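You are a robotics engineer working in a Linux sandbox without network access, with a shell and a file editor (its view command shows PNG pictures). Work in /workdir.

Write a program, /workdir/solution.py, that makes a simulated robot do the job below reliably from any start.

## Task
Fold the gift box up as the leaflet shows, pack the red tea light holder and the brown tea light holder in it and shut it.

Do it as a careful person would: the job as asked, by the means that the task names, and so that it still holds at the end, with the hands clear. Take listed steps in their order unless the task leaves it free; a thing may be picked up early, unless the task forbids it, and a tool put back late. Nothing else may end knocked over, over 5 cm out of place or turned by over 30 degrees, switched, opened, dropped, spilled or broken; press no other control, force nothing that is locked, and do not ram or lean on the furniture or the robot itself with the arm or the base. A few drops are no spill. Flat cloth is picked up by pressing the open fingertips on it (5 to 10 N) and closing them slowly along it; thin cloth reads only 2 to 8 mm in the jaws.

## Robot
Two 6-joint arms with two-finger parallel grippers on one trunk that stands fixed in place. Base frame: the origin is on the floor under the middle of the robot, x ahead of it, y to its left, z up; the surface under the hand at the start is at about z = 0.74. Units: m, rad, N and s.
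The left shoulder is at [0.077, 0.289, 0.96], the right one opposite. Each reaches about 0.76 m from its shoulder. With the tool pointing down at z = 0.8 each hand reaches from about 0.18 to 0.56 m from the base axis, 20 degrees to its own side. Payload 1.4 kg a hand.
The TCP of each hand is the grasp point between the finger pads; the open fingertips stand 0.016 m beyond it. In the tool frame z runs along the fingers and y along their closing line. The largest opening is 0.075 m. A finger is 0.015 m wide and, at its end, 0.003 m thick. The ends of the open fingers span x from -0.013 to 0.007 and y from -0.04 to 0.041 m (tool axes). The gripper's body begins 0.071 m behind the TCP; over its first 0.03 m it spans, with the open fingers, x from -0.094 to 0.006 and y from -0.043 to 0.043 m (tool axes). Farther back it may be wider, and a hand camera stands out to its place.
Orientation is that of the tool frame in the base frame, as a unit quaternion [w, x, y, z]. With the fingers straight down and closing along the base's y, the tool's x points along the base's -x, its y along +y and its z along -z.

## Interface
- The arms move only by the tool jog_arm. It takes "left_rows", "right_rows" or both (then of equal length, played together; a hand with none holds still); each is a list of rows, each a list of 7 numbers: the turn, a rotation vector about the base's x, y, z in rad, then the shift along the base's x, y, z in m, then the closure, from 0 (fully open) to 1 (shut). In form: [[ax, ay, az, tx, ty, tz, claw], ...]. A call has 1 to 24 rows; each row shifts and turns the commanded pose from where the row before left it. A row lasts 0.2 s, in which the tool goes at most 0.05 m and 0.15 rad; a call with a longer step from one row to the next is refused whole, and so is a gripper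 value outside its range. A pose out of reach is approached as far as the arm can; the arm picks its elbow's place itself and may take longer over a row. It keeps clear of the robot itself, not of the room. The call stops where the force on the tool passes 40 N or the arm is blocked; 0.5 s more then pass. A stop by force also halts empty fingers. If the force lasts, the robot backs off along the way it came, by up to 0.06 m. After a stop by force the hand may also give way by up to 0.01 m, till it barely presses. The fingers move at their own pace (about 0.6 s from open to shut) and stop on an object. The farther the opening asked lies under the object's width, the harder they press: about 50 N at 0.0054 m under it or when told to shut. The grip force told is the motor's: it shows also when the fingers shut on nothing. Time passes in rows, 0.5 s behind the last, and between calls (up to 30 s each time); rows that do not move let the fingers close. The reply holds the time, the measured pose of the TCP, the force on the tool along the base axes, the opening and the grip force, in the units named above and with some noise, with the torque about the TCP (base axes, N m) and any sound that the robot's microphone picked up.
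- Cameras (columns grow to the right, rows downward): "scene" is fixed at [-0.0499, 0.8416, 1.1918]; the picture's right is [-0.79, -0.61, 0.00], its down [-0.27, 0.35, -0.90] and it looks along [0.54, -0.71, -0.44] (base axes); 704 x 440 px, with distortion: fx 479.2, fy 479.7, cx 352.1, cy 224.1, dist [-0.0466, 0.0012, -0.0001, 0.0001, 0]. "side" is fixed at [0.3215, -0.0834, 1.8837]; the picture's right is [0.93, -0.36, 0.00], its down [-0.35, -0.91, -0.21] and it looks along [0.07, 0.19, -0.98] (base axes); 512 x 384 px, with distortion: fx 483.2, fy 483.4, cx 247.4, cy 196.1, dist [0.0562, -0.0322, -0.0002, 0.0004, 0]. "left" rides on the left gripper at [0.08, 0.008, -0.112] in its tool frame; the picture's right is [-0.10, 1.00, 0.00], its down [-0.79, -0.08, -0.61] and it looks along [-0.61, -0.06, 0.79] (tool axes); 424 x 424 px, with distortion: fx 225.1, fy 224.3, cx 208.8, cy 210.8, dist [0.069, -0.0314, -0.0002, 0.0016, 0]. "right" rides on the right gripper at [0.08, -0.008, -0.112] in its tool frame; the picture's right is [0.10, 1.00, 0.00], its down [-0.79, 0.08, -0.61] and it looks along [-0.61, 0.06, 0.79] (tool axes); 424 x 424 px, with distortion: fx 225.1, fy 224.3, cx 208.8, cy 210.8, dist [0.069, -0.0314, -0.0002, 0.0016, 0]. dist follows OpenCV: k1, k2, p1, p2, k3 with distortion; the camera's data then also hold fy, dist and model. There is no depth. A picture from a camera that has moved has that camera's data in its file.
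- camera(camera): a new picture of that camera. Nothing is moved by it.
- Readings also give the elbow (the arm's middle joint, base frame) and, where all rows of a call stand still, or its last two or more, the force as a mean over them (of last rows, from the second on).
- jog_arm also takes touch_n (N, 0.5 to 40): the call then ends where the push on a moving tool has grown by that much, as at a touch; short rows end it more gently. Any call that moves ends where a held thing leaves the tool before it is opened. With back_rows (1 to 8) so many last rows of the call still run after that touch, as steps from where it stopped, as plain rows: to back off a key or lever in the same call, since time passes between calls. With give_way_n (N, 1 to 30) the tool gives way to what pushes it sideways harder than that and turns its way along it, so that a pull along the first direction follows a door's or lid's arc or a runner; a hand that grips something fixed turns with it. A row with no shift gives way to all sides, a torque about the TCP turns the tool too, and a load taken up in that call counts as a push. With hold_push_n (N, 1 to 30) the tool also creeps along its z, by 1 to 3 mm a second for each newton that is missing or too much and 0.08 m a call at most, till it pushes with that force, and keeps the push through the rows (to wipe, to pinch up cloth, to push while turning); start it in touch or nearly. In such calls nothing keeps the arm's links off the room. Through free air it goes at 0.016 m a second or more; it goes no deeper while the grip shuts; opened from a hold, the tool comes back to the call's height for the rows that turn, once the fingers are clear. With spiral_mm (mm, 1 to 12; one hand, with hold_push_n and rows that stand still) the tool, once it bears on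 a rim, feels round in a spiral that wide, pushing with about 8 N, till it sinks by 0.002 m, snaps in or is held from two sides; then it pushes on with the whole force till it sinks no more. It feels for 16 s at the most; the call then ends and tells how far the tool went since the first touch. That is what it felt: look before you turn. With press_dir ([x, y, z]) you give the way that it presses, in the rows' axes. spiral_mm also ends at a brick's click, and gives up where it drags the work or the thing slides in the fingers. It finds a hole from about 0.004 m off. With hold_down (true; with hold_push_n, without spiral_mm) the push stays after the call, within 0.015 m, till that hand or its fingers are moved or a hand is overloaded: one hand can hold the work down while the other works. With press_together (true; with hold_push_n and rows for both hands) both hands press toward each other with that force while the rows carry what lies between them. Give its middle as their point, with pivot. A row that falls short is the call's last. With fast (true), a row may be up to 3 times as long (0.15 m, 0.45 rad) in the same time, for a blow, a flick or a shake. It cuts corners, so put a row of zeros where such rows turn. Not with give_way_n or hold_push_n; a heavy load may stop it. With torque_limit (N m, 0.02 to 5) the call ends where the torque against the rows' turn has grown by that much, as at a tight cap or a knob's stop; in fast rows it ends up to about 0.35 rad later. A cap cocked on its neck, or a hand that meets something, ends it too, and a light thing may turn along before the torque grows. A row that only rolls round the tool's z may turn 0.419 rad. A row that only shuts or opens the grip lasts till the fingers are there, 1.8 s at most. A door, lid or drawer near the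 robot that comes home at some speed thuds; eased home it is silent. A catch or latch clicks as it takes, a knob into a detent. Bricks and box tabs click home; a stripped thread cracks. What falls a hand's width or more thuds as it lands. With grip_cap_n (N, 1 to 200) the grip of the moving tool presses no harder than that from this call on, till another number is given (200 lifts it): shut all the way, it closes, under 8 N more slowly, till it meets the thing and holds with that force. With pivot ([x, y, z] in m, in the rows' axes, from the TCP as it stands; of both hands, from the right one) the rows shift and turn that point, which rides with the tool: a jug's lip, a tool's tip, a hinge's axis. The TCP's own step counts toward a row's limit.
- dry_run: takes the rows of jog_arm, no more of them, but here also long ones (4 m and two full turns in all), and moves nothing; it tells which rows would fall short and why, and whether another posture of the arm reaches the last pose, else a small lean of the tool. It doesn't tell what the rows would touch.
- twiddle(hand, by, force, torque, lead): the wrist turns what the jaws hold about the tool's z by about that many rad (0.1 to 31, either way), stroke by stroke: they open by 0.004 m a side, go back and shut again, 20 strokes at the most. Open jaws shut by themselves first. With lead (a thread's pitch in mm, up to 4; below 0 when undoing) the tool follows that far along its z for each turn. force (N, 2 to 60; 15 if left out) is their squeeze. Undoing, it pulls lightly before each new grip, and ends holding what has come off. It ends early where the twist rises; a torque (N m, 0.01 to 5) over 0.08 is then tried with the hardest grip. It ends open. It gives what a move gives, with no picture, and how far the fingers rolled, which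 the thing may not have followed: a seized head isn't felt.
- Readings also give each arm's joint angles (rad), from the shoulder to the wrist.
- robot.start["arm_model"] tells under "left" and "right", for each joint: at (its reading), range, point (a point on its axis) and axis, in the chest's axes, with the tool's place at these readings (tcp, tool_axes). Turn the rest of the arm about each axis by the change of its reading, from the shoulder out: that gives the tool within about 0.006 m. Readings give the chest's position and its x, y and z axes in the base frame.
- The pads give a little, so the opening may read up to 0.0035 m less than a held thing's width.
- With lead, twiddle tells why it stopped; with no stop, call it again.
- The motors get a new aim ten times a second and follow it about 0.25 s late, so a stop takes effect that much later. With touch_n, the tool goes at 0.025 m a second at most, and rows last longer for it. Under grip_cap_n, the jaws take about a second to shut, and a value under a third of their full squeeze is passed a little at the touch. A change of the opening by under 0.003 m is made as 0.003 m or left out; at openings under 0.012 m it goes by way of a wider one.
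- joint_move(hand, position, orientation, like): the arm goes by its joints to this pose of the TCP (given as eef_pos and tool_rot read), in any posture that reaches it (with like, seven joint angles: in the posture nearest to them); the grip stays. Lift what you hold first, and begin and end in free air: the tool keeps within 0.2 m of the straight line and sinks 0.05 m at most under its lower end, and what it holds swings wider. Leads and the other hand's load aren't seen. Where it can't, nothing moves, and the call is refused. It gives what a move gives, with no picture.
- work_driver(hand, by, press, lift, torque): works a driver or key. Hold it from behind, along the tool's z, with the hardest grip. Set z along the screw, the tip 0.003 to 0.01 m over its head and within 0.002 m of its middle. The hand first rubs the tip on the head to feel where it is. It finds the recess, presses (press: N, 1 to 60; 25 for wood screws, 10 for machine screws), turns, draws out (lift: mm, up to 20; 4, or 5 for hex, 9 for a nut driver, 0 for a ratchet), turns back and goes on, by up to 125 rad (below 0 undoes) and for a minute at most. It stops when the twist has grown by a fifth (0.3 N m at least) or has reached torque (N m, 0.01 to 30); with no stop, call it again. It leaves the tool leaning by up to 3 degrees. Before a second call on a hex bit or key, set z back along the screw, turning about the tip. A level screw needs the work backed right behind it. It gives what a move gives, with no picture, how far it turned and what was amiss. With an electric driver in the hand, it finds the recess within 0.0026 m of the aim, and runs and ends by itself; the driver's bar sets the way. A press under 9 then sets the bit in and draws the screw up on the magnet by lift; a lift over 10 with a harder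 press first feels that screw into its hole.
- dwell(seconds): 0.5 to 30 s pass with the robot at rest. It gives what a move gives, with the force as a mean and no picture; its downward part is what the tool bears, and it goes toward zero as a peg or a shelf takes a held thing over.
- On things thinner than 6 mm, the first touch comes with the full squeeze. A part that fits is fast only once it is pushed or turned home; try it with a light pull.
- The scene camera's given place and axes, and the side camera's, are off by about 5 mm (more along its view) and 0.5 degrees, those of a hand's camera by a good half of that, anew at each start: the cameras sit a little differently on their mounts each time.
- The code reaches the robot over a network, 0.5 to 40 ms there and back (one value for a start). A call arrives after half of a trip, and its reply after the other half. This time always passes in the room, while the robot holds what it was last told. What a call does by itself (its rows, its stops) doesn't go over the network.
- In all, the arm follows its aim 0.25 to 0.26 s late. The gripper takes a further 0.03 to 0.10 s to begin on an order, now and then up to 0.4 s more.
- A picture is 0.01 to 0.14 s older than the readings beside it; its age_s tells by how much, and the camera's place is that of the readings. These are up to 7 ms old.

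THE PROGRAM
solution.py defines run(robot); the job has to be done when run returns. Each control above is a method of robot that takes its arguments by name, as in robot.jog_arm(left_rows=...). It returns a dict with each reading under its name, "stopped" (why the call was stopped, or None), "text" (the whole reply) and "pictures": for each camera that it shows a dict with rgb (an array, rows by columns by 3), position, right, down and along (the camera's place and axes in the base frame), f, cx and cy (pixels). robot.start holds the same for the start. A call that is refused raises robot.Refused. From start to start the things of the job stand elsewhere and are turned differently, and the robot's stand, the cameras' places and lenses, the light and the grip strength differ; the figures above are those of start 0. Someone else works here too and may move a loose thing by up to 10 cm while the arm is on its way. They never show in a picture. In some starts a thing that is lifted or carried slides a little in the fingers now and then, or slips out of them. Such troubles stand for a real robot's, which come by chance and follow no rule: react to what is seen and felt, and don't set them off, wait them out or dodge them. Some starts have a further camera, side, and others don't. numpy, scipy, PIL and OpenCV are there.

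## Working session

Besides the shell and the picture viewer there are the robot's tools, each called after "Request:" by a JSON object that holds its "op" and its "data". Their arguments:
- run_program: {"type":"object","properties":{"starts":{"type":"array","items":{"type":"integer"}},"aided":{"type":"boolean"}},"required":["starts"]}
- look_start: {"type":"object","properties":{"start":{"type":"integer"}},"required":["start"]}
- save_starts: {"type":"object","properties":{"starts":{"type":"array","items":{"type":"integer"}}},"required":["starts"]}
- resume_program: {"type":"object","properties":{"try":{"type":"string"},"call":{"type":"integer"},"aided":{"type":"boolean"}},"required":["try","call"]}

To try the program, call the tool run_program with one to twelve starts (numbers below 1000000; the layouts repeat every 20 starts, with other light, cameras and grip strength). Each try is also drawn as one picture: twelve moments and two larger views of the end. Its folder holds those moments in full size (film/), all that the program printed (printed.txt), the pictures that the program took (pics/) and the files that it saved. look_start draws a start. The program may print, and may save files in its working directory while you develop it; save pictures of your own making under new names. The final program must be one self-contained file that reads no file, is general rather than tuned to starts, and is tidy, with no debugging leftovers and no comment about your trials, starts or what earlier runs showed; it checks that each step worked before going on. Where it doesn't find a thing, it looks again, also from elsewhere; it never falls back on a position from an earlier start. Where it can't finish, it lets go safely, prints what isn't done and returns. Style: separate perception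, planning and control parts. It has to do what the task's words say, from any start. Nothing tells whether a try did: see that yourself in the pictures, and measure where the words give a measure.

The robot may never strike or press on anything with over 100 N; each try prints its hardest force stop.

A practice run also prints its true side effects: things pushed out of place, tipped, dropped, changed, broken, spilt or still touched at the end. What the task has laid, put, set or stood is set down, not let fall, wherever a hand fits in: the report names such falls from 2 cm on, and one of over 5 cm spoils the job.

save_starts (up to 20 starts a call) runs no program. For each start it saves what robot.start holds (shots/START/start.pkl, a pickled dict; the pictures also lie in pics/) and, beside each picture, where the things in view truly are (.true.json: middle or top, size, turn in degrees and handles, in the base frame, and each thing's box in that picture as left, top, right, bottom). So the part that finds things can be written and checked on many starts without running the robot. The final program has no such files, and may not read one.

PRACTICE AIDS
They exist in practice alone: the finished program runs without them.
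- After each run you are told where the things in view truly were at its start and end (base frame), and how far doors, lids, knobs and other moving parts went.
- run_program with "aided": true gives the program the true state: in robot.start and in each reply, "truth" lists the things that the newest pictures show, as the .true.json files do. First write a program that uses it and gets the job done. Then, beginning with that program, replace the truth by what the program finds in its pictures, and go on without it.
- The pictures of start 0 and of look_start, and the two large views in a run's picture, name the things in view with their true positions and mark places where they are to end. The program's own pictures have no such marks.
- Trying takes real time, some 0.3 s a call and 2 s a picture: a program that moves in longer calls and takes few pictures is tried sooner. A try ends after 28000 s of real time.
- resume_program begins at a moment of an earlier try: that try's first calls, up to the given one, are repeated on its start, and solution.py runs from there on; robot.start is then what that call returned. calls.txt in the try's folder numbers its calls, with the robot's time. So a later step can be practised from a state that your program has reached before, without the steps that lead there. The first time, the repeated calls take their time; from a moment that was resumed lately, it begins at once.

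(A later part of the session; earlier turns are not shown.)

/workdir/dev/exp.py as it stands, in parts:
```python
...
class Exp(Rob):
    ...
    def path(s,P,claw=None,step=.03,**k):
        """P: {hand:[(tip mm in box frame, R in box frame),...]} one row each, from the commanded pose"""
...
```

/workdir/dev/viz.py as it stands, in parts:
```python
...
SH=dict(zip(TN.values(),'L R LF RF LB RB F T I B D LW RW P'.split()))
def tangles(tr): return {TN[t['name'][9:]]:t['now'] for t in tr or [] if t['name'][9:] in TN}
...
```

View /workdir/view/m.png

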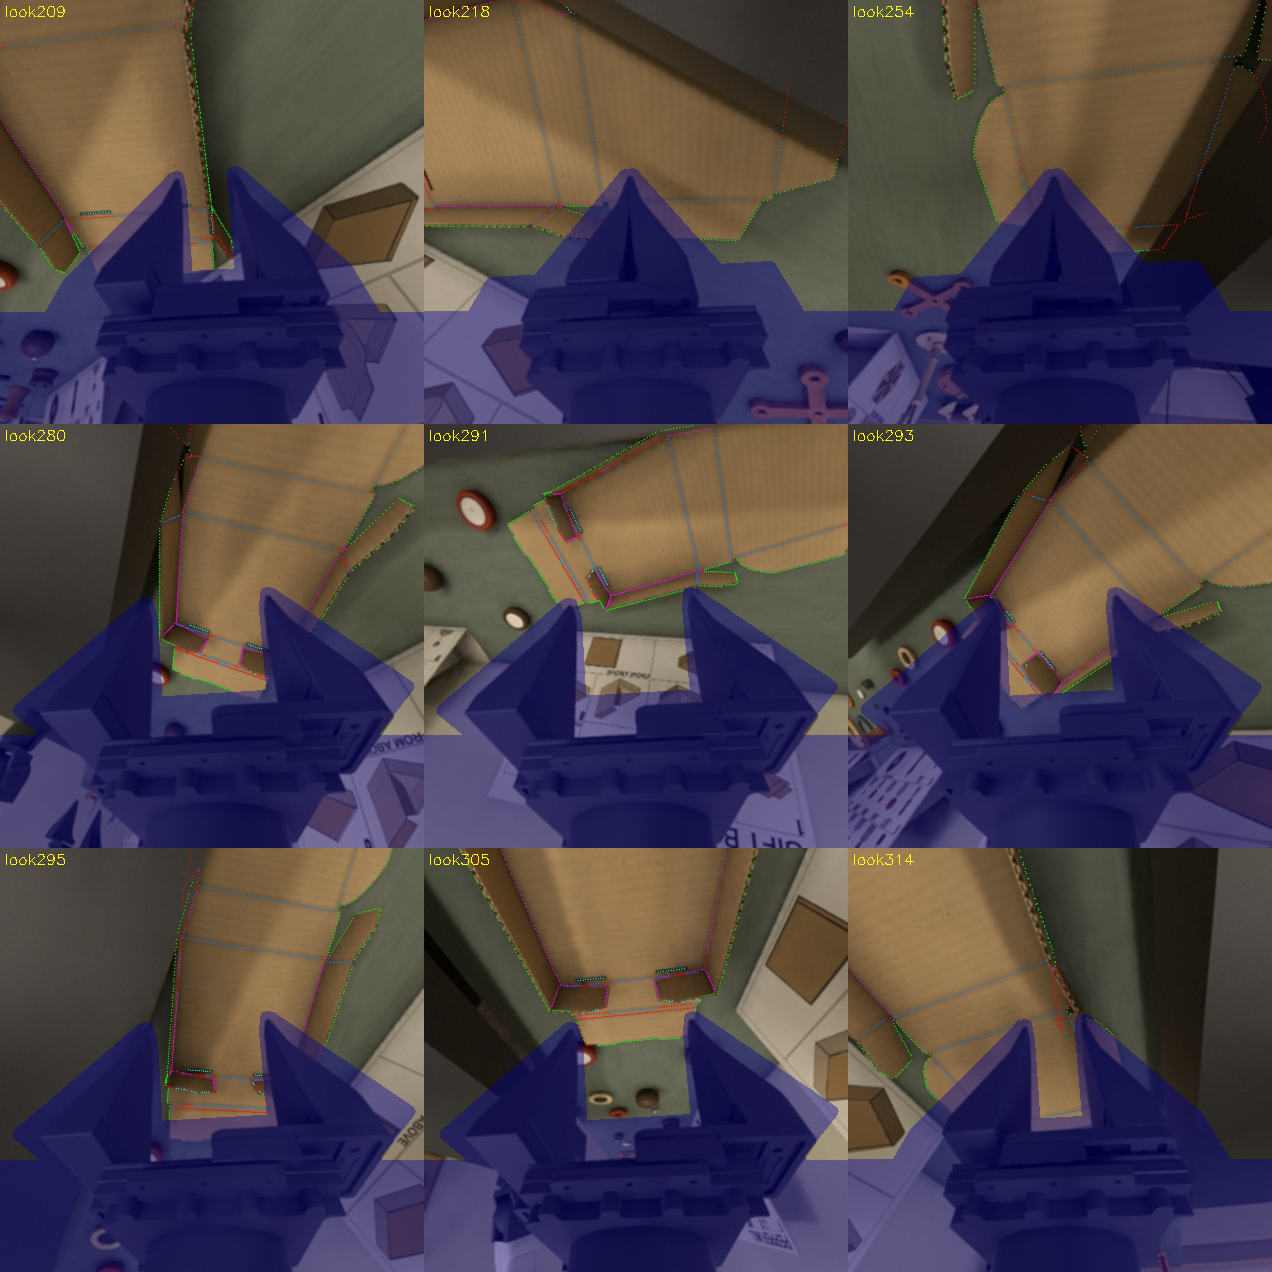

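```bash
cd /workdir && cat src/30_tracker.py
```

```text
# ======================================================================================
# Perception
# ======================================================================================

class View:
    """One picture with its lens, and the filtered images that the searches use."""

    def __init__(self, picture):
        self.data = picture
        self.rgb = picture["rgb"].astype(np.float32)
        axes = np.array([picture["right"], picture["down"], picture["along"]]).T
        self.pose = frame(Rotation.from_matrix(axes).as_matrix(), 1000 * np.array(picture["position"]))
        self.usable = np.ones(self.rgb.shape[:2], np.uint8)
        soft = cv2.GaussianBlur(self.rgb, (0, 0), 0.8)
        self.warmth = (soft[..., 0] - soft[..., 2]) / (soft[..., 0] + soft[..., 2] + 120)
        self.light = np.log(soft[..., 0] + 12)
        soft = np.log(cv2.GaussianBlur(self.rgb, (0, 0), 1.0) + 4)
        self.hue = soft[..., [0, 2]] - soft[..., [1]]
        self.redness = self.table = self.card = self.plain = self.wax = self.wood = None

    def table_colour(self):
        """Hue and lightness of the table, which is the greenest large area."""
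        colours = np.dstack([self.hue, self.light])[(self.usable > 0) & (self.light > 3.7)][::7]
        colour = np.median(colours[colours[:, 0] <= np.percentile(colours[:, 0], 6)], 0)
        for _ in range(4):
            colour = np.median(colours[np.linalg.norm((colours - colour)[:, :2], axis=1) < 0.04], 0)
        return colour

    def classify(self, table_colour):
        """Sort the pixels by how their colour differs from the table's."""
        red, blue = np.moveaxis(self.hue - table_colour[:2], -1, 0)
        self.redness, shown = red, self.usable > 0
        self.table = shown & (np.hypot(red, blue / 1.4) < 0.052)
        self.card = shown & (red > 0.17) & (red < 0.4) & (abs(blue + 0.19 + 1.25 * (red - 0.245)) < 0.085)
        self.plain = cv2.dilate(np.uint8(self.card | self.table), np.ones((5, 5), np.uint8))
        self.wax = shown & (np.hypot(red - 0.1, blue - 0.02) < 0.1) & (self.light > table_colour[2] + 0.25)
        self.wood = shown & ~self.card & (red + 0.5 * blue > 0.14) & ~self.wax

    def project(self, points):
        """Pixels of points given in the camera's frame."""
        p = self.data
        k1, k2, p1, p2, k3 = p["dist"]
        depth = np.maximum(points[..., 2], 1.0)
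        x, y = points[..., 0] / depth, points[..., 1] / depth
        r = np.minimum(x * x + y * y, 2.0)
        gain = 1 + r * (k1 + r * (k2 + r * k3))
        return np.stack([p["f"] * (x * gain + 2 * p1 * x * y + p2 * (r + 2 * x * x)) + p["cx"],
                         p["fy"] * (y * gain + p1 * (r + 2 * y * y) + 2 * p2 * x * y) + p["cy"]], -1)

    def pixels(self, points):
        """Pixels of points given in the base frame."""
        return self.project(place(inverse(self.pose), points))

    def rays(self, pixels):
        p = self.data
        lens = np.array([[p["f"], 0, p["cx"]], [0, p["fy"], p["cy"]], [0, 0, 1.0]])
        flat = cv2.undistortPoints(np.asarray(pixels, float).reshape(-1, 1, 2), lens, np.array(p["dist"], float))
        return np.c_[flat.reshape(-1, 2), np.ones(len(flat))]

    def sample(self, image, pixels, order=1, outside=0):
        return map_coordinates(image, [pixels[..., 1], pixels[..., 0]], order=order, cval=outside)

    def from_above(self, image, centre, height, cell, count):
        """An image of this view redrawn on a level square of count by count cells; rows run along y."""
        steps = (np.arange(count) - count // 2) * cell
        x, y = np.meshgrid(centre[0] + steps, centre[1] + steps)
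        pixels = self.pixels(np.dstack([x, y, np.full_like(x, height)])).astype(np.float32)
        return cv2.remap(image.astype(np.float32), pixels, None, cv2.INTER_LINEAR)


class HandView(View):
    """A picture from a hand's camera, with the arm's joint readings and the camera's place on the hand."""

    def __init__(self, picture, side, reading, hand):
        super().__init__(picture)
        self.side, self.reading = side, reading
        self.mount = self.given_mount = inverse(hand) @ self.pose

    def _hide(self, corners):
        hull = cv2.convexHull(self.project(carry(inverse(self.mount), corners)).clip(-2000, 2000).astype(np.int32))
        cv2.fillConvexPoly(self.usable, hull, 0)
        cv2.polylines(self.usable, [hull], True, 0, 10)

    def hide_own_hand(self, opening):
        for finger in (-1, 1):
            corners = [(7, 0, 16), (7, 3, 16), (-5, 0, 16), (7, 11, -20), (7, 33, -60), (7, 0, -60),
                       (-40, 0, -20), (-40, 11, -20), (-90, 0, -56), (-90, 30, -56)]
            self._hide((corners + Y * opening / 2) * [1, finger, 1])
        self._hide([(x, y, z) for x in (8, -95) for y in (-50, 50) for z in (-61, -85)])
        self.usable[int(self.project(place(inverse(self.mount), (8, 0, -75)))[1]):] = 0

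    def hide_spheres(self, centres, radii):
        for centre, radius in zip(carry(inverse(self.pose), centres), radii):
            if centre[2] > radius and np.hypot(*centre[:2]) < 1.6 * centre[2]:
                size = self.data["f"] * (radius + 8) * np.linalg.norm(centre) / centre[2] ** 2
                cv2.circle(self.usable, tuple(int(c) for c in self.project(centre)), int(size), 0, -1)


def find_fingertips(view):
    """Pixels of the two open fingers' tips, found where their dark outline ends."""
    grey, zoom, tips = cv2.GaussianBlur(view.rgb.max(2), (0, 0), 0.7), 4, []
    for finger in (-1, 1):
        tip, root = view.project(carry(inverse(view.mount), [(4, finger * 38.5, 16), (2, finger * 39.5, -5)]))
        along, (left, top) = unit(tip - root), (int(tip[0]) - 22, int(tip[1]) - 20)
        patch = cv2.resize(grey[top:top + 50, left:left + 44], None, fx=zoom, fy=zoom,
                           interpolation=cv2.INTER_CUBIC)
        level, dark = cv2.threshold(patch.astype(np.uint8), 0, 1, cv2.THRESH_BINARY_INV + cv2.THRESH_OTSU)
        level = min(level, (np.median(patch[dark > 0]) + np.percentile(patch[dark == 0], 20)) / 2)
        labels = cv2.connectedComponents((patch < level).astype(np.uint8))[1]
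        if not labels[-1].any():
            return None
        rows, columns = np.nonzero(labels == np.bincount(labels[-1][labels[-1] > 0]).argmax())
        outline = (np.c_[columns, rows] + 0.5) / zoom - 0.5 + (left, top)
        reach = outline @ along
        end = outline[reach > reach.max() - 1.5].mean(0)
        tips.append(end + along * (reach.max() - end @ along))
    return np.array(tips)


def mount_shift(view):
    """How far the camera sits from its given place on the hand; None if the tips are unclear."""
    seen = find_fingertips(view)
    if seen is None:
        return None
    tips, shift = np.array([(TIP_X, -38.5, TIP_Z), (TIP_X, 38.5, TIP_Z)]), np.zeros(3)

    def miss(s):
        return (view.project(carry(inverse(view.mount), tips - s)) - seen).ravel()

    for _ in range(4):
        slope = np.array([miss(shift + step) - miss(shift) for step in np.eye(3)]).T
        shift -= np.linalg.solve(slope.T @ slope + 0.005 * np.eye(3), slope.T @ miss(shift) + 0.005 * shift)
    return shift if abs(miss(shift)).max() < 1.5 and np.linalg.norm(shift) < 22 else None


def behind_plate(eye, points):
    """Which points the robot's own base plate hides from an eye."""
    shares = (np.array(PLATE_HEIGHTS)[:, None] - points[:, 2]) / np.maximum(eye[2] - points[:, 2], 1)
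    return ((points[:, 0] + shares * (eye[0] - points[:, 0]) < PLATE_FRONT + 8) & (shares > 0) & (shares < 1)).any(0)


class Edges:
    """The edges of the box that one view should show, and how each of them should look."""

    OUTLINE, DARK_BAND, SHADE_STEP, FLAT_CREASE, THIN_WALL = range(5)
    TRUST = np.array([1.0, 0.6, 0.4, 0.3, 0.5])
    IF_FOUND = np.array([2.0, 2.0, 1.2, 1.0, 1.5])
    IF_MISSING = np.array([-2.0, -1.0, -0.6, -0.4, -0.6])

    def __init__(self, view, poses, chosen=slice(None)):
        panel, crease = BLANK.edge_panel[chosen], BLANK.edge_crease[chosen]
        eye, axes = view.pose[:3, 3], poses[panel, :3, :3]
        middle, out = place(poses[panel], BLANK.edge_point[chosen]), rotate(axes, BLANK.edge_out[chosen])
        normal, other = axes[..., 2], poses[BLANK.parent[panel], :3, 2]
        sight, along = unit(middle - eye), np.cross(normal, out)
        across = unit(np.cross(along, sight))
        across *= np.where(dot(across, out) < 0, -1, 1)[:, None]
        hits, shares = BLANK.first_hit(poses, eye, np.r_[middle, middle - 3 * across, middle + 4 * across])
        (_, inner, outer), share = hits.reshape(3, -1), shares[:len(panel)]
        distance = np.linalg.norm(middle - eye, axis=1)
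        facing = -np.sign(dot(normal, sight))[:, None]
        flat = dot(normal, other) > 0.6
        cut_shown = (dot(out, sight) < 0) & (abs(dot(normal, across)) > 0.3)
        level_with = (dot(normal, poses[outer, :3, 2]) > 0.98) & (abs(shares[-len(panel):] - 1) * distance < 8)
        kind = np.select([(inner < 0) & (outer < 0), (inner < 0) | (outer < 0), panel == 0, crease & flat,
                          crease, cut_shown | level_with],
                         [self.THIN_WALL, self.OUTLINE, self.DARK_BAND, self.FLAT_CREASE,
                          self.SHADE_STEP, self.DARK_BAND], self.SHADE_STEP)
        across *= np.where(inner < 0, -1, 1)[:, None]
        bisector = (normal + other) / np.maximum(1 + dot(normal, other), 0.7)[:, None]
        offset = np.select(
            [c[:, None] for c in (kind == self.THIN_WALL, crease & (kind == self.OUTLINE),
                                  crease & (dot(bisector, sight) < 0), crease,
                                  level_with & (kind == self.DARK_BAND), kind == self.DARK_BAND)],
            [0 * out, across, bisector, -unit(bisector), out + facing * normal, 0 * out], facing * normal)
        points = middle + HALF_CARD * offset
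        local = place(inverse(view.pose), points)
        pixel = view.project(local)
        tangent = unit(view.pixels(points + along) - pixel)
        step = view.pixels(points + across) - pixel
        direction = tangent[:, ::-1] * (1, -1)
        direction *= np.sign(dot(direction, step))[:, None]
        scale = dot(direction, step)
        shown = ((np.minimum(share, 2) - 1) * distance > -3.5) & (local[:, 2] > 30) & (scale > 0.3)
        shown &= (abs(dot(along, sight)) < 0.95) & (view.sample(view.usable, pixel, 0) > 0)
        shown &= ~behind_plate(eye, points)
        self.view, self.panel, self.kind = view, panel[shown], kind[shown]
        self.trust = (self.TRUST[kind] * np.clip(abs(dot(normal, sight)) / 0.33, 0.3, 1) ** 2)[shown]
        self.flat_point = place(inverse(poses)[panel], points)[shown]
        self.pixel, self.direction, self.scale = pixel[shown], direction[shown], scale[shown]

    def strength(self, reach):
        """Offsets across each edge, and how strongly the picture shows that edge at each (1: just seen)."""
        offsets = np.arange(-reach - 5, reach + 5.1, 0.5)
        line = self.pixel[:, None] + self.direction[:, None] * offsets[:, None]
        tangent = self.direction[:, None, ::-1] * (1, -1)
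        warmth = np.mean([self.view.sample(self.view.warmth, line + k * tangent, 1, np.nan) for k in (-1.5, 0, 1.5)], 0)
        lights = np.array([self.view.sample(self.view.light, line + k * tangent, 1, np.nan) for k in range(-4, 5, 2)])
        light, flutes = lights.mean(0), np.diff(lights, axis=0).std(0)
        count = len(offsets) - 20

        def at(profile, pixels):
            return profile[:, 10 + 2 * pixels:10 + 2 * pixels + count]

        def valley(profile, width):
            return np.minimum(at(profile, -width), at(profile, width)) - at(profile, 0)

        wide, step = (self.scale > 1.2)[:, None], abs(at(light, -1) - at(light, 1)) / 0.05
        looks = [(at(warmth, -1) - at(warmth, 1)) / 0.03,
                 np.maximum(np.where(wide, valley(light, 5), valley(light, 3)) / 0.07, valley(-flutes, 5) / 0.03),
                 step,
                 np.maximum(valley(light, 5) / 0.02, step),
                 np.where(wide, valley(-warmth, 5), valley(-warmth, 3)) / 0.025]
        strength = np.nan_to_num(np.choose(self.kind[:, None], looks))
        return offsets[10:-10], strength * self.view.sample(self.view.usable, line[:, 10:-10], 0)

    def match(self, reach):
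        """Which edges were found within reach, and at which pixels."""
        offsets, strength = self.strength(reach + 0.5)
        before, here, after = strength[:, :-2], strength[:, 1:-1], strength[:, 2:]
        peak = (here > 1) & (here >= before) & (here >= after) & (before > 0) & (after > 0)
        merit = np.where(peak, np.minimum(here, 4) * (1 - 0.5 * abs(offsets[1:-1]) / reach), 0)
        rows, best = np.arange(len(merit)), merit.argmax(1)
        a, b, c = before[rows, best], here[rows, best], after[rows, best]
        offset = offsets[1:-1][best] + 0.25 * np.clip((a - c) / np.minimum(a - 2 * b + c, -1e-9), -1, 1)
        return merit.max(1, initial=0) > 0, self.pixel + self.direction * offset[:, None]

    def uncovered(self):
        """Which edges have nothing foreign in front of them."""
        return self.view.sample(self.view.plain, self.pixel - 3 * self.direction, 0) > 0

    def support(self):
        """How strongly the picture bears these edges out where they stand; each spot of it counts once."""
        found, pixels = self.match(3.5)
        near = found * np.clip(1.25 - np.linalg.norm(pixels - self.pixel, axis=1) / 4, 0, 1)
        missing = self.IF_MISSING[self.kind] * (0.3 + 0.7 * self.uncovered())
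        odds = near * self.IF_FOUND[self.kind] + (1 - near) * missing
        cells = np.where(found[:, None], pixels, self.pixel) // 4 @ (1, 1000)
        order = np.argsort(-odds)
        return odds[order][np.unique(cells[order], return_index=True)[1]].sum()


def draw_box(poses, to_pixels, shape):
    """The box's silhouette in an image, given the mapping from points to its pixels."""
    image = np.zeros(shape, np.uint8)
    for pose, corners in zip(poses, BLANK.corners):
        cv2.fillPoly(image, [np.round(to_pixels(carry(pose, corners)).clip(-9999, 9999)).astype(np.int32)], 1)
    return image


def overlap(view, poses):
    """How well the box's silhouette covers the card and spares the table, from 0 to 1."""
    box = draw_box(poses, view.pixels, view.usable.shape) > 0
    near = cv2.dilate(box.astype(np.uint8), np.ones((61, 61), np.uint8)) > 0
    return (box & view.card).sum() / (((box & view.table) | (near & view.card)).sum() + 300)


def search_box(views, poses, reach, turns):
    """The motion over the table, within reach and among the turns, that best lays the box on the card seen."""
    cell, count, middle = 4.0, 200, poses[0, :3, 3]
    margin, scores = int(reach / cell), 0

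    def shadow(eye):
        def to_pixels(points):
            rays = points - eye
            ground = eye + rays * (middle[2] - eye[2]) / np.minimum(rays[:, 2:], -30)
            return (ground - middle)[:, :2] / cell + count // 2
< truncated lines 270-274 >
... = view.from_above(1.0 * view.card - view.table, middle, middle[2], cell, count + 2 * margin)
        drawings = [draw_box(motion @ poses, shadow(view.pose[:3, 3]), (count, count)) for motion in spins]
        scores += np.array([cv2.matchTemplate(evidence, d.astype(np.float32), cv2.TM_CCORR) for d in drawings])
    k, row, column = np.unravel_index(scores.argmax(), scores.shape)
    return frame(origin=(cell * (column - margin), cell * (row - margin), 0)) @ spins[k]


class Tracker:
    """Keeps the box's pose, its fold angles and the arms' reading errors in one estimate.

    The state holds x, y and yaw of the box, an angle for each panel, six joint offsets for
    each arm and, for the hand that looked last, a small shift and turn that the offsets
    leave unexplained.
    """

    ANGLES = slice(3, 3 + len(BLANK.names))
    OFFSETS = {"left": slice(18, 24), "right": slice(24, 30)}
    SLACK = slice(30, 36)
    SLACK_SPREAD = np.r_[[0.008] * 3, [2.0] * 3]
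    PIXEL_NOISE = 2.5
    GOOD_FIT = 0.58

    def __init__(self, arms):
        self.arms = arms
        self.state = np.zeros(36)
        self.covariance = np.diag(np.r_[100, 100, 1, [0.002] * 15, [0.04] * 12, self.SLACK_SPREAD] ** 2)
        self.correction = {side: np.eye(4) for side in SIDES}
        self.unsure = {}
        self.recent = []
        self.quality = 0.0

    @property
    def box(self):
        return self._box(self.state)

    @staticmethod
    def _box(state):
        return frame(turn(Z, state[2]), (state[0], state[1], TABLE + HALF_CARD))

    def panel_poses(self, state=None):
        state = self.state if state is None else state
        return BLANK.fold(self._box(state), state[self.ANGLES])

    def angle(self, name):
        return np.degrees(self.state[3 + BLANK.index[name]])

    def doubt(self, name):
        i = 3 + BLANK.index[name]
        return np.degrees(np.sqrt(self.covariance[i, i]))

    def _restart(self, indices, values, spreads):
        self.state[indices] = values
        self.covariance[indices, :] = self.covariance[:, indices] = 0
        self.covariance[indices, indices] = np.square(spreads)

    def expect_angle(self, name, degrees, spread):
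        self._restart([3 + BLANK.index[name]], np.radians(degrees), np.radians(spread))
        self.unsure.pop(name, None)
        self._disturb([name], spread)

    def expect_angles(self, guess):
        for name, (degrees, spread) in guess.items():
            self.expect_angle(name, degrees, spread)

    def expect_box(self, pose, millimetres, degrees):
        self._restart([0, 1, 2], (*pose[:2, 3], np.arctan2(pose[1, 0], pose[0, 0])),
                      (millimetres, millimetres, np.radians(degrees)))

    def _widen(self, millimetres, degrees, names=(), spread=0.0):
        indices = [0, 1, 2] + [3 + BLANK.index[name] for name in names]
        self.covariance[indices, indices] += np.r_[millimetres, millimetres,
                                                   np.radians([degrees] + [spread] * len(names))] ** 2

    def _disturb(self, names, spread):
        self.recent = []
        self.unsure.update({name: (self.angle(name), spread) for name in names if spread >= 4})

    def loosen(self, millimetres, degrees, names=(), spread=0.0):
        """Allow for the box having shifted, and the named panels having turned."""
        self._widen(millimetres, degrees, names, spread)
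        self._disturb(names, spread)

    def hand_pose(self, side, reading):
        """Where a hand truly is at these joint readings."""
        return self.correction[side] @ self.arms[side].pose(reading + self.state[self.OFFSETS[side]])

    def joints_for(self, side, pose):
        """The true joint angles and the readings at which a hand stands at this pose."""
        q = self.arms[side].solve(inverse(self.correction[side]) @ pose)
        return q, q - self.state[self.OFFSETS[side]]

    def camera_pose(self, view):
        return self.hand_pose(view.side, view.reading) @ view.mount

    def _place_camera(self, state, view):
        """Give a view the pose that a state implies; returns the hand's pose."""
        pose, slack = self.arms[view.side].pose(view.reading + state[self.OFFSETS[view.side]]), state[self.SLACK]
        hand = frame(Rotation.from_rotvec(slack[:3]).as_matrix() @ pose[:3, :3], pose[:3, 3] + slack[3:])
        view.pose = hand @ view.mount
        return hand

    def _linearise(self, state, edges, targets):
        """Misses of the matched edges in pixels, and their slopes along the state."""
        view, poses, offsets = edges.view, self.panel_poses(state), self.OFFSETS[edges.view.side]
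        hand = self._place_camera(state, view)
        points = place(poses[edges.panel], edges.flat_point)
        pixel = view.pixels(points)
        pull = np.stack([dot(view.pixels(points + step) - pixel, edges.direction) for step in np.eye(3)], 1)
        moment = np.cross(points, pull)

        def turning(axes, through):
            return moment @ axes.T - pull @ np.cross(axes, through).T

        slopes = np.zeros((len(points), len(state)))
        slopes[:, :2], slopes[:, 2:3] = pull[:, :2], turning(Z[None], poses[0, :3, 3])
        slopes[:, self.ANGLES] = BLANK.moved_by[edges.panel] * turning(
            rotate(poses[:, :3, :3], BLANK.axis), place(poses, BLANK.origin))
        slopes[:, offsets] = -turning(*self.arms[view.side].joint_lines(view.reading + state[offsets]))
        slopes[:, self.SLACK] = -np.c_[turning(np.eye(3), hand[:3, 3]), pull]
        return dot(pixel - targets, edges.direction), slopes

    def _pull(self, state, edges, targets, weight, scale, prior):
        """Draw the edges to their targets, discounting misses beyond a scale; returns state and information."""
        for _ in range(4):
            miss, slopes = self._linearise(state, edges, targets)
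            weighted = slopes.T * weight / (1 + (miss / scale) ** 2)
            information = prior + weighted @ slopes
            state = state - np.linalg.solve(information, weighted @ miss + prior @ (state - self.state))
        self._place_camera(state, edges.view)
        return state, information

    def _settle(self, state, reaches, view, prior, trust):
        self._place_camera(state, view)
        for reach in reaches:
            edges = Edges(view, self.panel_poses(state))
            found, targets = edges.match(reach)
            weight = found * edges.trust * trust[edges.panel] / self.PIXEL_NOISE ** 2
            if reach > 8:
                weight *= np.where(edges.kind == edges.OUTLINE, 1, 0.1)
            state, information = self._pull(state, edges, targets, weight, max(0.7, reach / 4), prior)
        return state, information

    def _scan(self, state, views, name):
        """The angle of a panel that some views bear out best, and its lead over any quite different one."""
        i, (expected, spread) = BLANK.index[name], self.unsure[name]
        beyond = [BLANK.index[n] for n in self.unsure if n != name and BLANK.moved_by[BLANK.index[n], i]]
        chosen = (BLANK.moved_by[:, i] & ~BLANK.moved_by[:, beyond].any(1))[BLANK.edge_panel]
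        lever = max(((BLANK.edge_point[chosen] - BLANK.origin[i]) @ BLANK.outward[i]).max(), 45)
        reach, step = min(3 * spread, 50), max(80 / lever, 0.6)
        trials = np.arange(max(expected - reach, -60 if name.endswith("ear") else -3), expected + reach, step)
        trial, merits = state.copy(), -((trials - expected) / spread) ** 2 * 2
        for k, trial[3 + i] in enumerate(np.radians(trials)):
            poses = inverse(self._box(trial)) @ self.panel_poses(trial)
            merits[k] += sum(Edges(view, box @ poses, chosen).support() for view, box in views)
        merits = np.convolve(np.pad(merits, 1, "edge"), (0.25, 0.5, 0.25), "valid")
        best = trials[merits.argmax()]
        return best, merits.max() - merits[abs(trials - best) > 7].max(initial=-np.inf)

    def _searched(self, reach, view, prior):
        """The likeliest state in which the box covers the card that the view shows."""
        poses = self.panel_poses()
        self._place_camera(self.state, view)
        for share in (1, 0.4, 0.15):
            poses = search_box([view], poses, share * reach, np.linspace(-1, 1, 13) * share * reach / 4) @ poses
        edges = Edges(view, poses)
        return self._pull(self.state, edges, edges.pixel, 1 / self.PIXEL_NOISE ** 2, np.inf, prior)[0]

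    def _sure_panels(self):
        return ~BLANK.moved_by[:, [BLANK.index[name] for name in self.unsure]].any(1)

    def _share_found(self, state, view, panels):
        """How much of these panels' plain edges the view shows where a state puts them."""
        edges = Edges(view, self.panel_poses(state), panels[BLANK.edge_panel])
        found = edges.match(2.0)[0]
        weight = edges.trust * (edges.kind <= edges.DARK_BAND) * np.where(found | edges.uncovered(), 1, 0.3)
        return weight @ found / (weight.sum() + 5)

    def _fit_box(self, view, search):
        """Fit the panels whose angles are known: near where they are expected, or else after a search."""
        sure, fits, tight = self._sure_panels(), [], self.covariance.copy()
        for reaches, around in (((10, 6), 0), ((28, 20, 12, 7), 0), ((10, 6), 60), ((20, 12, 7), 60)):
            self.covariance = tight.copy()
            self._widen(around / 2, around / 8)
            prior = np.linalg.inv(self.covariance)
            first = self._searched(max(around, search), view, prior) if around or search else self.state
            state = self._settle(first, (*reaches, 4), view, prior, 0.03 + 0.97 * sure)[0]
            support = Edges(view, self.panel_poses(state), sure[BLANK.edge_panel]).support()
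            fits.append((support - around / 4, state, self.covariance))
            if self._share_found(state, view, sure) > 0.85:
                break
        _, state, self.covariance = max(fits, key=lambda fit: fit[0])
        self._place_camera(state, view)
        return state

    def _suspect(self, state, view):
        """Mark the panels as unsure whose plain edges are missing from the view."""
        edges = Edges(view, self.panel_poses(state), self._sure_panels()[BLANK.edge_panel])
        plain = (edges.kind <= edges.DARK_BAND) & (edges.trust > 0.5) & edges.uncovered()
        missing = ~edges.match(3.0)[0]
        for i, name in enumerate(BLANK.names):
            own = missing[plain & (edges.panel == i)]
            raised = self.panel_poses(state)[i, 2, 2] < 0.995
            if raised and len(own) >= 10 and own.mean() > 0.7:
                self.unsure.setdefault("wall top" if name == "inner wall" else name, (self.angle(name), 15))

    def observe(self, view, search=0.0):
        """Fit the estimate to a hand camera's view, if need be searching so far round for the box.

        Tells whether most of the outline is found where the fit puts it; a poor fit is not taken over.
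        """
        self._restart(np.arange(30, 36), 0, self.SLACK_SPREAD)
        self._widen(0.5, 0.15, [name for name in BLANK.names if abs(self.angle(name)) > 5], 0.5)
        before, side = deepcopy((self.state, self.covariance, self.unsure)), view.side
        state = self._fit_box(view, search)
        self._suspect(state, view)
        views, settled = self.recent[-2:] + [(view, self._box(state))], []
        for name in sorted(self.unsure, key=BLANK.index.get):
            degrees, lead = self._scan(state, views, name)
            state[3 + BLANK.index[name]] = np.radians(degrees)
            self._restart([3 + BLANK.index[name]], np.radians(degrees), np.radians(2.0 if lead > 12 else 5.0))
            if len(views) > 1 and lead > 25:
                settled.append(name)
        everything = np.ones(len(BLANK.names), bool)
        state, information = self._settle(state, (4, 3, 2.5), view, np.linalg.inv(self.covariance), everything)
        self.quality = self._share_found(state, view, everything)
        if self.quality > self.GOOD_FIT:
            self.state, self.covariance = state, np.linalg.inv(information)
            self.correction[side] = self._place_camera(state, view) @ inverse(
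                self.arms[side].pose(view.reading + state[self.OFFSETS[side]]))
            self.recent.append((view, self.box))
            self.unsure = {name: prior for name, prior in self.unsure.items() if name not in settled}
        else:
            self.state, self.covariance, self.unsure = before
        view.pose = self.camera_pose(view)
        return self.quality > self.GOOD_FIT

    def observe_either(self, view, guesses, search):
        """Observe a view under each of some guesses at the angles and keep the best; tells whether it fits."""
        start, outcomes = (self.state, self.covariance, self.correction, self.unsure), []
        for guess in guesses:
            self.state, self.covariance, self.correction, self.unsure = deepcopy(start)
            self.expect_angles(guess)
            merit = self.observe(view, search) * self.quality * overlap(view, self.panel_poses())
            outcomes.append((merit, self.state, self.covariance, self.correction, self.unsure))
        merit, *best = max(outcomes, key=lambda outcome: outcome[0])
        self.state, self.covariance, self.correction, self.unsure = best if merit > 0.5 else start
        self.recent, view.pose = [], self.camera_pose(view)
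        return merit > 0.5

    def discover(self, views):
        """Find the flat blank in some views, trying it both ways round; tells whether most of them bear it out."""
        self.expect_box(frame(origin=(340, 100, 0)), 30, 6)
        showing = sorted((view for view in views if view.card.sum() > 4000), key=lambda view: -view.card.sum())
        motions = [search_box(views, self.panel_poses(), 300, np.arange(-90, 90, 6) + half) for half in (0, 180)]
        outcomes = []
        for motion in motions:
            trial = deepcopy(self)
            trial.expect_box(motion @ self.box, 30, 6)
            outcomes.append((sum(trial.observe(view, search=70) * trial.quality for view in showing), trial))
        merit, best = max(outcomes, key=lambda outcome: outcome[0])
        self.state, self.covariance, self.correction = best.state, best.covariance, best.correction
        return merit > max(0.45 * len(showing), 1.2)

    def doubt_after(self, view, names):
        """The greatest doubt about the named angles that a view from these joint readings would leave."""
        self._place_camera(self.state, view)
        edges = Edges(view, self.panel_poses())
        slopes = self._linearise(self.state, edges, edges.pixel)[1]
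        weight = edges.trust ** 3 / self.PIXEL_NOISE ** 2
        covariance = self.covariance + np.diag(np.r_[np.zeros(30), self.SLACK_SPREAD ** 2])
        variances = np.diag(np.linalg.inv(np.linalg.inv(covariance) + slopes.T * weight @ slopes))
        return np.degrees(np.sqrt(variances[[3 + BLANK.index[name] for name in names]])).max(initial=0)
```

```bash
cd /workdir && sed -n '325,392p' runs/113_start160/calls.txt | awk '{printf "%s:%s:%s ", $1,$2,substr($4,1,3)}'; echo; echo; grep -n -A32 "MARK E4" runs/114_start160/out.txt | cut -c1-170; grep -n "class Crease" -A75 src/50_planning.py
```

```text
325:1004.4:jog 326:1007.7:jog 327:1007.7:cam 328:1011.0:jog 329:1011.0:cam 330:1017.1:jog 331:1022.0:jog 332:1022.0:cam 333:1023.3:jog 334:1024.5:jog 335:1025.5:jog 336:1030.9:jog 337:1030.9:cam 338:1032.4:jog 339:1033.1:jog 340:1033.9:jog 341:1035.2:jog 342:1035.9:jog 343:1036.6:jog 344:1038.1:jog 345:1038.8:jog 346:1040.5:jog 347:1042.3:jog 348:1043.6:jog 349:1045.1:jog 350:1046.2:jog 351:1054.7:dwe 352:1056.8:jog 353:1058.1:jog 354:1059.2:jog 355:1060.1:jog 356:1060.8:jog 357:1061.5:jog 358:1063.7:jog 359:1065.2:jog 360:1066.3:jog 361:1069.4:jog 362:1073.3:jog 363:1103.9:dwe 364:1105.6:jog 365:1108.1:jog 366:1111.0:jog 367:1111.0:cam 368:1118.4:jog 369:1121.4:jog 370:1121.4:cam 371:1123.3:jog 372:1124.5:jog 373:1125.7:jog 374:1130.3:jog 375:1130.4:cam 376:1133.3:jog 377:1134.6:jog 378:1136.1:jog 379:1138.0:jog 380:1139.3:jog 381:1142.3:jog 382:1142.3:cam 383:1150.3:jog 384:1150.4:cam 385:1151.9:jog 386:1153.2:jog 387:1154.3:jog 388:1157.4:jog 389:1157.4:cam 390:1160.7:jog 391:1162.0:jog 392:1163.5:jog 

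122:324 === MARK E4 t 923 L87 LB88 LF83 R88 I11 RB88 RF83 (342, 127, 1, 0.0, 0)
123-324 plan right 0.5 RollOver(flip=-1, pitch=-12, along=-13, roll=-42, turn=28) [-31.   20.    1.5] | l [ 52.4  88.1 147.6] F[0 0 0] f8 w75 g0 | L87 LB88 LF83 R88 I11? 
124-326   look l q0.90/1.00 j[1 1 0] T=11(1) I=0(11) LF=85~(83) err [-15   1   0]
125-332   look r q0.83/0.98 j[0 2 0] T=11(1) I=0(11) LF=83(83) err [-14   1   0]
126-336 start | r [ -12.8 -195.     3.9] F[0 0 0] f1 w30 g0 | L87 LB88 LF83 R88 I11 RB88 RF83
127-338 under | r [ -13.1 -173.1    2.3] F[0 1 0] f3 w30 g0 | L87 LB88 LF83 R88 I11 RB88 RF83
128-343 lifted | r [ -12.8 -118.6   75.4] F[-1  1  1] f4 w30 g0 | L86 LB88 LF83 F49 T11 R86 I24 RB88 RF84
129-345 in -36 | r [ -13.2 -140.7   57.5] F[0 0 1] f2 w24 g1 | L85 LB88 LF83 F37 T6 R86 I16 RB88 RF83
130-346 in -22 | r [ -15.9 -141.    36.9] F[0 1 0] f3 w24 g1 | L85 LB88 LF83 F28 T4 R86 I14 RB88 RF83
131-347 in -8 | r [ -12.9 -131.    26.9] F[0 1 0] f3 w24 g1 | L85 LB88 LF83 F28 T4 R86 I14 RB88 RF83
132-348 in 2 | r [ -12.  -124.2   21.1] F[ 0  1 -1] f2 w24 g0 | L85 LB88 LF83 F28 T4 R86 I14 RB88 RF83
133-349 in 2 | r [ -11.7 -124.    19.7] F[ 0  1 -1] f4 w24 g0 | L85 LB88 LF83 F28 T4 R86 I14 RB88 RF83
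134-350 in 2 | r [ -11.6 -123.8   19.9] F[ 0  2 -1] f1 w24 g1 | L85 LB88 LF83 F28 T4 R86 I14 RB88 RF83
135-351 clamped | r [ -10.9 -116.3   27.6] F[ 0 -1 -1] f3 w2 g50 | L85 LB88 LF83 F38 T9 R86 I3 RB88 RF83
136-355 turned | r [ -13.7 -129.1    3.8] F[  1   0 -11] f14 w2 g50 | L85 LB88 LF83 T104 R86 I13 RB88 RF83
137-357 back | r [ -12.8 -128.6   13.4] F[0 0 1] f5 w2 g50 | L85 LB88 LF83 F11 T73 R86 I8 RB88 RF83
138-360   look l q0.95/0.99 j[ 3 -1  0] I=6(11) err [-14  -1   1]
139-360   look l q0.94/0.99 j[ 3 -1  0] F=13~(12) T=57~(62) I=12(11) err [-14  -1   1]
140-360 slide left Pinch(name='far side', flip=1, pitch=0, along=0) [312. 131.] 0.0 0.4 | l [-12.   48.2 233.1] F[0 0 0] f6 w75 g0 | L85 LB88 LF83 F12 T62 R86 I11 RB88 RF
141-363   look l q0.80/0.98 j[0 0 0] I=6(11) err [-15  -1   0]
142-372   look l q0.92/0.97 j[-4  0 -2] I=6(11) R=83(88) err [-18   0   0]
143-372 slide left Pinch(name='far side', flip=1, pitch=0, along=0) [312. 131.] -0.0 0.5 | l [ 33.9 -40.1 129.5] F[0 0 0] f4 w74 g0 | L85 LB88 LF83 F12 T62 R88 I11 RB88 R
144-374   look l q0.81/0.98 j[-2 -1  1] I=6(11) R=84(88) err [-16   1   0]
145-384   look l q0.91/0.97 j[-3  0 -1] I=6(11) R=84(88) err [-18   0   0]
146-384 slide left Pinch(name='far side', flip=1, pitch=0, along=0) [312. 131.] -0.0 0.5 | l [ 34.  -39.2 128.7] F[0 0 0] f6 w74 g0 | L85 LB88 LF83 F12 T62 R88 I11 RB88 R
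147-386   look l q0.84/0.98 j[-3 -1  1] I=6(11) L=81(85) R=84(88) err [-16   0   0]
148-393   look l q0.91/0.97 j[-2  1 -1] I=6(11) L=81(85) err [-18  -1   0]
149-393 slide left Pinch(name='far side', flip=1, pitch=0, along=0) [312. 131.] 0.0 0.4 | l [ 35.6 -40.5 128.6] F[0 0 0] f1 w74 g0 | L85 LB88 LF83 F12 T62 R88 I11 RB88 RF
150-395   look l q0.85/0.98 j[-4 -1  1] I=6(11) L=81(85) err [-16   0   0]
151-405   look l q0.88/0.96 j[-1  0 -1] I=6(11) L=80(85) err [-18  -1   0]
152-405 plan right 0.2 RollOver(flip=-1, pitch=12, along=0, roll=-42, turn=0.0) [ 0.  54.8  4. ] | l [ 36.2 -39.5 127.7] F[0 0 0] f3 w74 g0 | L85 LB88 LF83 F12 T62 R88 I1
153-407   look l q0.80/0.97 j[-2  1  2] I=6(11) err [-17  -1   0]
154-414   look r q0.76/0.96 j[-1 -3  0] I=6(11) err [-17   0   0]
```

```bash
cd /workdir && cat > dev/peek.py <<'E'
import sys;sys.path.insert(0,'/workdir/dev')
from harness import *
def run(robot):
    for cam in ('right','left','scene'):
        r=robot.camera(camera=cam);cv2.imwrite(f'peek_{cam}.png',r['pictures'][cam]['rgb'][...,::-1])
        print({SH[k]:v for k,v in tangles(r.get('truth')).items()},[(t['centre'],t['yaw'],t['tilt']) for t in r['truth'] if t['name']=='gift box'])
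    print({k:v for k,v in r.items() if k.startswith('right')})
E
cp dev/peek.py solution.py; grep -n "class RollOver" -A112 src/50_planning.py
```

```text
356:class RollOver:
357-    """Two passes of one hand that make the double front wall.  Points are in the frame of its crease.
358-
359-    In the first, the outer finger goes under the inner wall and lifts the front wall by it.  The jaws
360-    then clamp the wall top and the inner wall together, so that only the outer of their two creases
361-    is broken; the inner one keeps its spring, which later drives the tabs into their slots.  In the
362-    second pass the outer finger holds the front wall up while the inner one folds the inner wall
363-    down, and both squeeze.
364-    """
365-
366-    flip: int
367-    pitch: float
368-    along: float
369-    roll: float
370-    turn: float = 0.0
371-
372-    READY = 50.0
373-    PINCH = 28.0
374-    LOW = 4.0
375-
376-    def aim(self, site, tip, roll, opening, force=(0, 0)):
377-        """The aim that has the outer fingertip at a point."""
378-        return tip_aim(site, (tip[0], self.along, tip[1]), attitude(self.flip, roll, self.pitch), opening,
379-                       self.flip, (force[0], 0, force[1]))
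380-
381-    def lifting(self, site, wall, bend, push=0.0, back_off=0.0):
382-        """The aim with the outer fingertip on the inner wall, at these angles of the front wall and of the fold."""
383-        tip = polar(48.2, wall) + polar(36, wall + bend) + polar(HALF_CARD + back_off, wall + bend - 90)
384-        return self.aim(site, np.maximum(tip, (-99, self.LOW)), self.roll, 30, polar(push, wall + bend + 90))
385-
386-    def approach(self, site, wall, bend):
387-        """Aims from free air to the inner wall; while that lies low they lead in under its edge."""
388-        x, z = polar(48.2, wall) + polar(52, wall + bend)
389-        if z > 40:
390-            return [self.lifting(site, wall, bend, back_off=distance) for distance in (18, 4)]
391-        return [self.aim(site, (x + offset, max(z - 20, self.LOW)), self.roll, 30) for offset in (14, -9)]
392-
393-    def clamping(self, site, wall, roll, opening, depth=2.0, press=0.0):
394-        """The aim with the jaws on the wall top and the inner wall, their tips so far beyond its crease."""
395-        tip = polar(48.2, wall) - polar(depth, roll + 90) + polar(min(opening, HALF_CARD), roll)
396-        return self.aim(site, tip, roll, opening, (0, -press))
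397-
398-    def clamping_roll(self, bend):
399-        return max(self.roll, self.PINCH + bend - 92)
400-
401-    def creasing(self, site, bend):
402-        """Aims that turn the clamped wall top over while the front wall is laid low."""
403-        steps = np.linspace((self.PINCH, self.clamping_roll(bend), 2, 5), (6, self.turn, -1, 12), 12)
404-        return [self.clamping(site, wall, roll, 0, depth, press) for wall, roll, depth, press in steps]
405-
406-    def raising(self, site, angle, push=0.0, back_off=0.0):
407-        """The aim that holds the wall at an angle: first on the finger's flat, then on its tip."""
408-        slope = self.roll + 90
409-        if angle < slope:
410-            tip = polar(50.5, angle + 3) - 18 * polar(1, slope)
411-        else:
412-            tip = polar(np.interp(angle, (slope, 90), (33, 35)), angle) + polar(HALF_CARD, angle - 90)
413-        return self.aim(site, np.maximum(tip + (back_off, 0), (0, self.LOW)), self.roll, OPEN, polar(push, angle + 90))
414-
415-    def folding(self, site):
416-        steps = ((34, self.roll, 60), (34, self.roll, 47), (34, -27, 44), (32, -13, 41), (28, -3, 37), (24, 0, 30),
417-                 (18, 0, 28), (12, 0, 28), (8, 0, 28))
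418-        return [self.aim(site, (0, height), roll, opening) for height, roll, opening in steps]
419-
420-    def squeezing(self, site, roll, opening, press):
421-        """The aim that has the double wall between the jaws; rolling inwards then draws the inner wall down."""
422-        return self.aim(site, (HALF_CARD, 12), roll, opening, (-3, -press))
423-
424-    def pressing(self, site, middle, press):
425-        """The aim with the shut fingertips on top of the double wall."""
426-        return self.aim(site, (middle, 50.5), 0, 0.0, (0, -press))
427-
428-
429-def front_options(planner, folds, aims_of, alone=0):
430-    site = BLANK.crease_frame(planner.tracker.panel_poses(), "front wall")
431-    options = [Option(fold, aims_of(fold, site), cost + abs(fold.pitch) / 100 + (fold.roll + 42) / 40, alone=alone)
432-               for fold, cost in folds]
433-    return planner.rate_card_room(options, moving_with("front wall") + ["near front ear", "far front ear"])
434-
435-
436-def crease_options(planner, wall, bend):
437-    """Ways for the first pass, in which the inner finger has to fit between the ears."""
438-    def aims_of(fold, site):
439-        first = fold.approach(site, wall, bend)[0]
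440-        return [first.raised(70), first.backed(30), first, fold.lifting(site, 55, 25, 3),
441-                fold.clamping(site, fold.PINCH, fold.roll, 24), *fold.creasing(site, bend)[5::6]]
442-
443-    return front_options(planner, [(RollOver(flip, pitch, (25 + pitch) * flip, roll, turn), (40 - turn) / 40)
444-                                   for flip, pitch, roll, turn
445-                                   in product((1, -1), (0, -12, 12, -24), (-42, -36), (40, 34, 28))], aims_of, 2)
446-
447-
448-def roll_over_options(planner, wall):
449-    def aims_of(fold, site):
450-        first = fold.raising(site, wall, back_off=10)
451-        return [first.backed(45).raised(60), first.backed(45), first, fold.raising(site, 90, 8),
452-                *fold.folding(site)[2::2], fold.squeezing(site, 8, 9, 12)]
453-
454-    return front_options(planner, [(RollOver(flip, pitch, along * flip, roll), abs(along - 20) / 400)
455-                                   for flip, pitch, along, roll
456-                                   in product((1, -1), (0, -12, 12, -24, 24), (20, 0, 40), (-42, -36))], aims_of)
457-
458-
459-@dataclass
460-class Pinch:
461-    """The jaws take an upright wall from above, to slide the box over the table."""
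462-
463-    name: str
464-    flip: int
465-    pitch: float
466-    along: float
467-
468-    def aim(self, tracker, opening):
```

Request:
{"op": "resume_program", "data": {"try": "113_start160", "call": 358, "aided": true}}

```text
start 160: the program ran to its end; ended at 1064 s after 3 calls; force stops 0; side effects: gift is still touched; gift front is still touched; gift roll is still touched; gift inner is still touched; picture: runs/115_start160/film.png
truly, at the start (base frame, m): gift box middle [0.386, 0.145, 0.741], turned 23.0 degrees; tea light holder middle [0.436, -0.12, 0.749], turned 142.0 degrees; gift box inside top [0.385, 0.147, 0.743], turned 23.0 degrees; tea light holder middle [0.593, -0.068, 0.749], turned -109.0 degrees; gift box left side middle [0.284, 0.101, 0.741], turned to 0.0 degrees (shut 90.0, open 0.0); gift box left back ear middle [0.243, 0.198, 0.741], turned to 0.0 degrees (shut 90.0, open 0.0); gift box back wall middle [0.344, 0.242, 0.741], turned to -0.0 degrees (shut 90.0, open 0.0); gift box left front ear middle [0.326, 0.003, 0.741], turned to -0.0 degrees (shut 90.0, open 0.0); gift box front wall middle [0.427, 0.048, 0.741], turned to -0.0 degrees (shut 90.0, open 0.0); mill collar middle [0.355, -0.338, 0.748], turned -90.0 degrees; gift box wall top middle [0.438, 0.023, 0.741], turned to -0.0 degrees (shut 90.0, open 0.0); gift box right side middle [0.487, 0.189, 0.741], turned to 0.0 degrees (shut 90.0, open 0.0); gift box inner wall middle [0.449, -0.002, 0.741], turned to 0.0 degrees (shut 90.0, open 0.0); gift box left lid wing middle [0.211, 0.298, 0.741], turned to 0.0 degrees (shut 90.0, open 0.0); gift box lid middle [0.304, 0.335, 0.741], turned to -0.0 degrees (shut 90.0, open 0.0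); gift box right back ear middle [0.445, 0.285, 0.741], turned to 0.0 degrees (shut 90.0, open 0.0)
truly, at the end (base frame, m): gift box middle [0.36, 0.128, 0.741], turned 0.0 degrees; tea light holder middle [0.436, -0.12, 0.749], turned 142.0 degrees; gift box inside top [0.36, 0.13, 0.743], turned 0.0 degrees; tea light holder middle [0.593, -0.068, 0.749], turned -109.0 degrees; gift box wall top middle [0.36, 0.007, 0.775], turned to 7.2 degrees (shut 90.0, open 0.0); gift box inner wall middle [0.36, -0.011, 0.795], turned to 1.3 degrees (shut 90.0, open 0.0); gift box front wall middle [0.36, 0.028, 0.757], turned to 39.8 degrees (shut 90.0, open 0.0); gift box left side middle [0.272, 0.128, 0.766], turned to 85.3 degrees (shut 90.0, open 0.0); gift box left back ear middle [0.298, 0.207, 0.768], turned to 87.6 degrees (shut 90.0, open 0.0); gift box left front ear middle [0.3, 0.046, 0.768], turned to 82.8 degrees (shut 90.0, open 0.0); gift box right front ear middle [0.419, 0.046, 0.767], turned to 83.3 degrees (shut 90.0, open 0.0); gift box back wall middle [0.36, 0.234, 0.741], turned to 0.1 degrees (shut 90.0, open 0.0); gift box right back ear middle [0.421, 0.207, 0.767], turned to 88.4 degrees (shut 90.0, open 0.0); gift box right side middle [0.448, 0.128, 0.766], turned to 86.6 degrees (shut 90.0, open 0.0); gift box lid middle [0.36, 0.334, 0.742], turned to -0.1 degrees (shut 90.0, open 0.0); gift box left lid wing middle [0.26, 0.338, 0.742], turned to 0.2 degrees (shut 90.0, open 0.0)
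truly, parts that move: gift box left side turns from 90 (shut) to 0 (open) degrees: 0 at the start, 0 to 145.4 on the way, 85.3 at the end; gift box left back ear turns from 90 (shut) to 0 (open) degrees: 0 at the start, -26 to 146.7 on the way, 87.6 at the end; gift box back wall turns from 90 (shut) to 0 (open) degrees: -0 at the start, -1.3 to 0.3 on the way, 0.1 at the end; gift box left front ear turns from 90 (shut) to 0 (open) degrees: -0 at the start, -26 to 138.9 on the way, 82.8 at the end; gift box front wall turns from 90 (shut) to 0 (open) degrees: -0 at the start, -0.1 to 53 on the way, 39.8 at the end; gift box wall top turns from 90 (shut) to 0 (open) degrees: -0 at the start, -0 to 14.4 on the way, 7.2 at the end; gift box right side turns from 90 (shut) to 0 (open) degrees: 0 at the start, 0 to 148.1 on the way, 86.6 at the end; gift box inner wall turns from 90 (shut) to 0 (open) degrees: 0 at the start, 0 to 18.3 on the way, 1.3 at the end
{'T': 7.2, 'I': 1.3, 'F': 39.8, 'L': 85.3, 'LB': 87.6, 'LF': 82.8, 'RF': 83.3, 'B': 0.1, 'RB': 88.4, 'R': 86.6, 'D': -0.1, 'LW': 0.2} [([0.36, 0.128, 0.741], 0.0, 0)]
{'T': 7.2, 'I': 1.3, 'F': 39.8, 'L': 85.3, 'LB': 87.6, 'LF': 82.8, 'RF': 83.3, 'B': 0.1, 'RB': 88.4, 'R': 86.6, 'D': -0.1, 'LW': 0.2} [([0.36, 0.128, 0.741], 0.0, 0)]
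{'T': 7.2, 'I': 1.3, 'F': 39.8, 'L': 85.3, 'LB': 87.6, 'LF': 82.8, 'RF': 83.3, 'B': 0.1, 'RB': 88.4, 'R': 86.6, 'D': -0.1, 'LW': 0.2} [([0.36, 0.128, 0.741], 0.0, 0)]
{}
```

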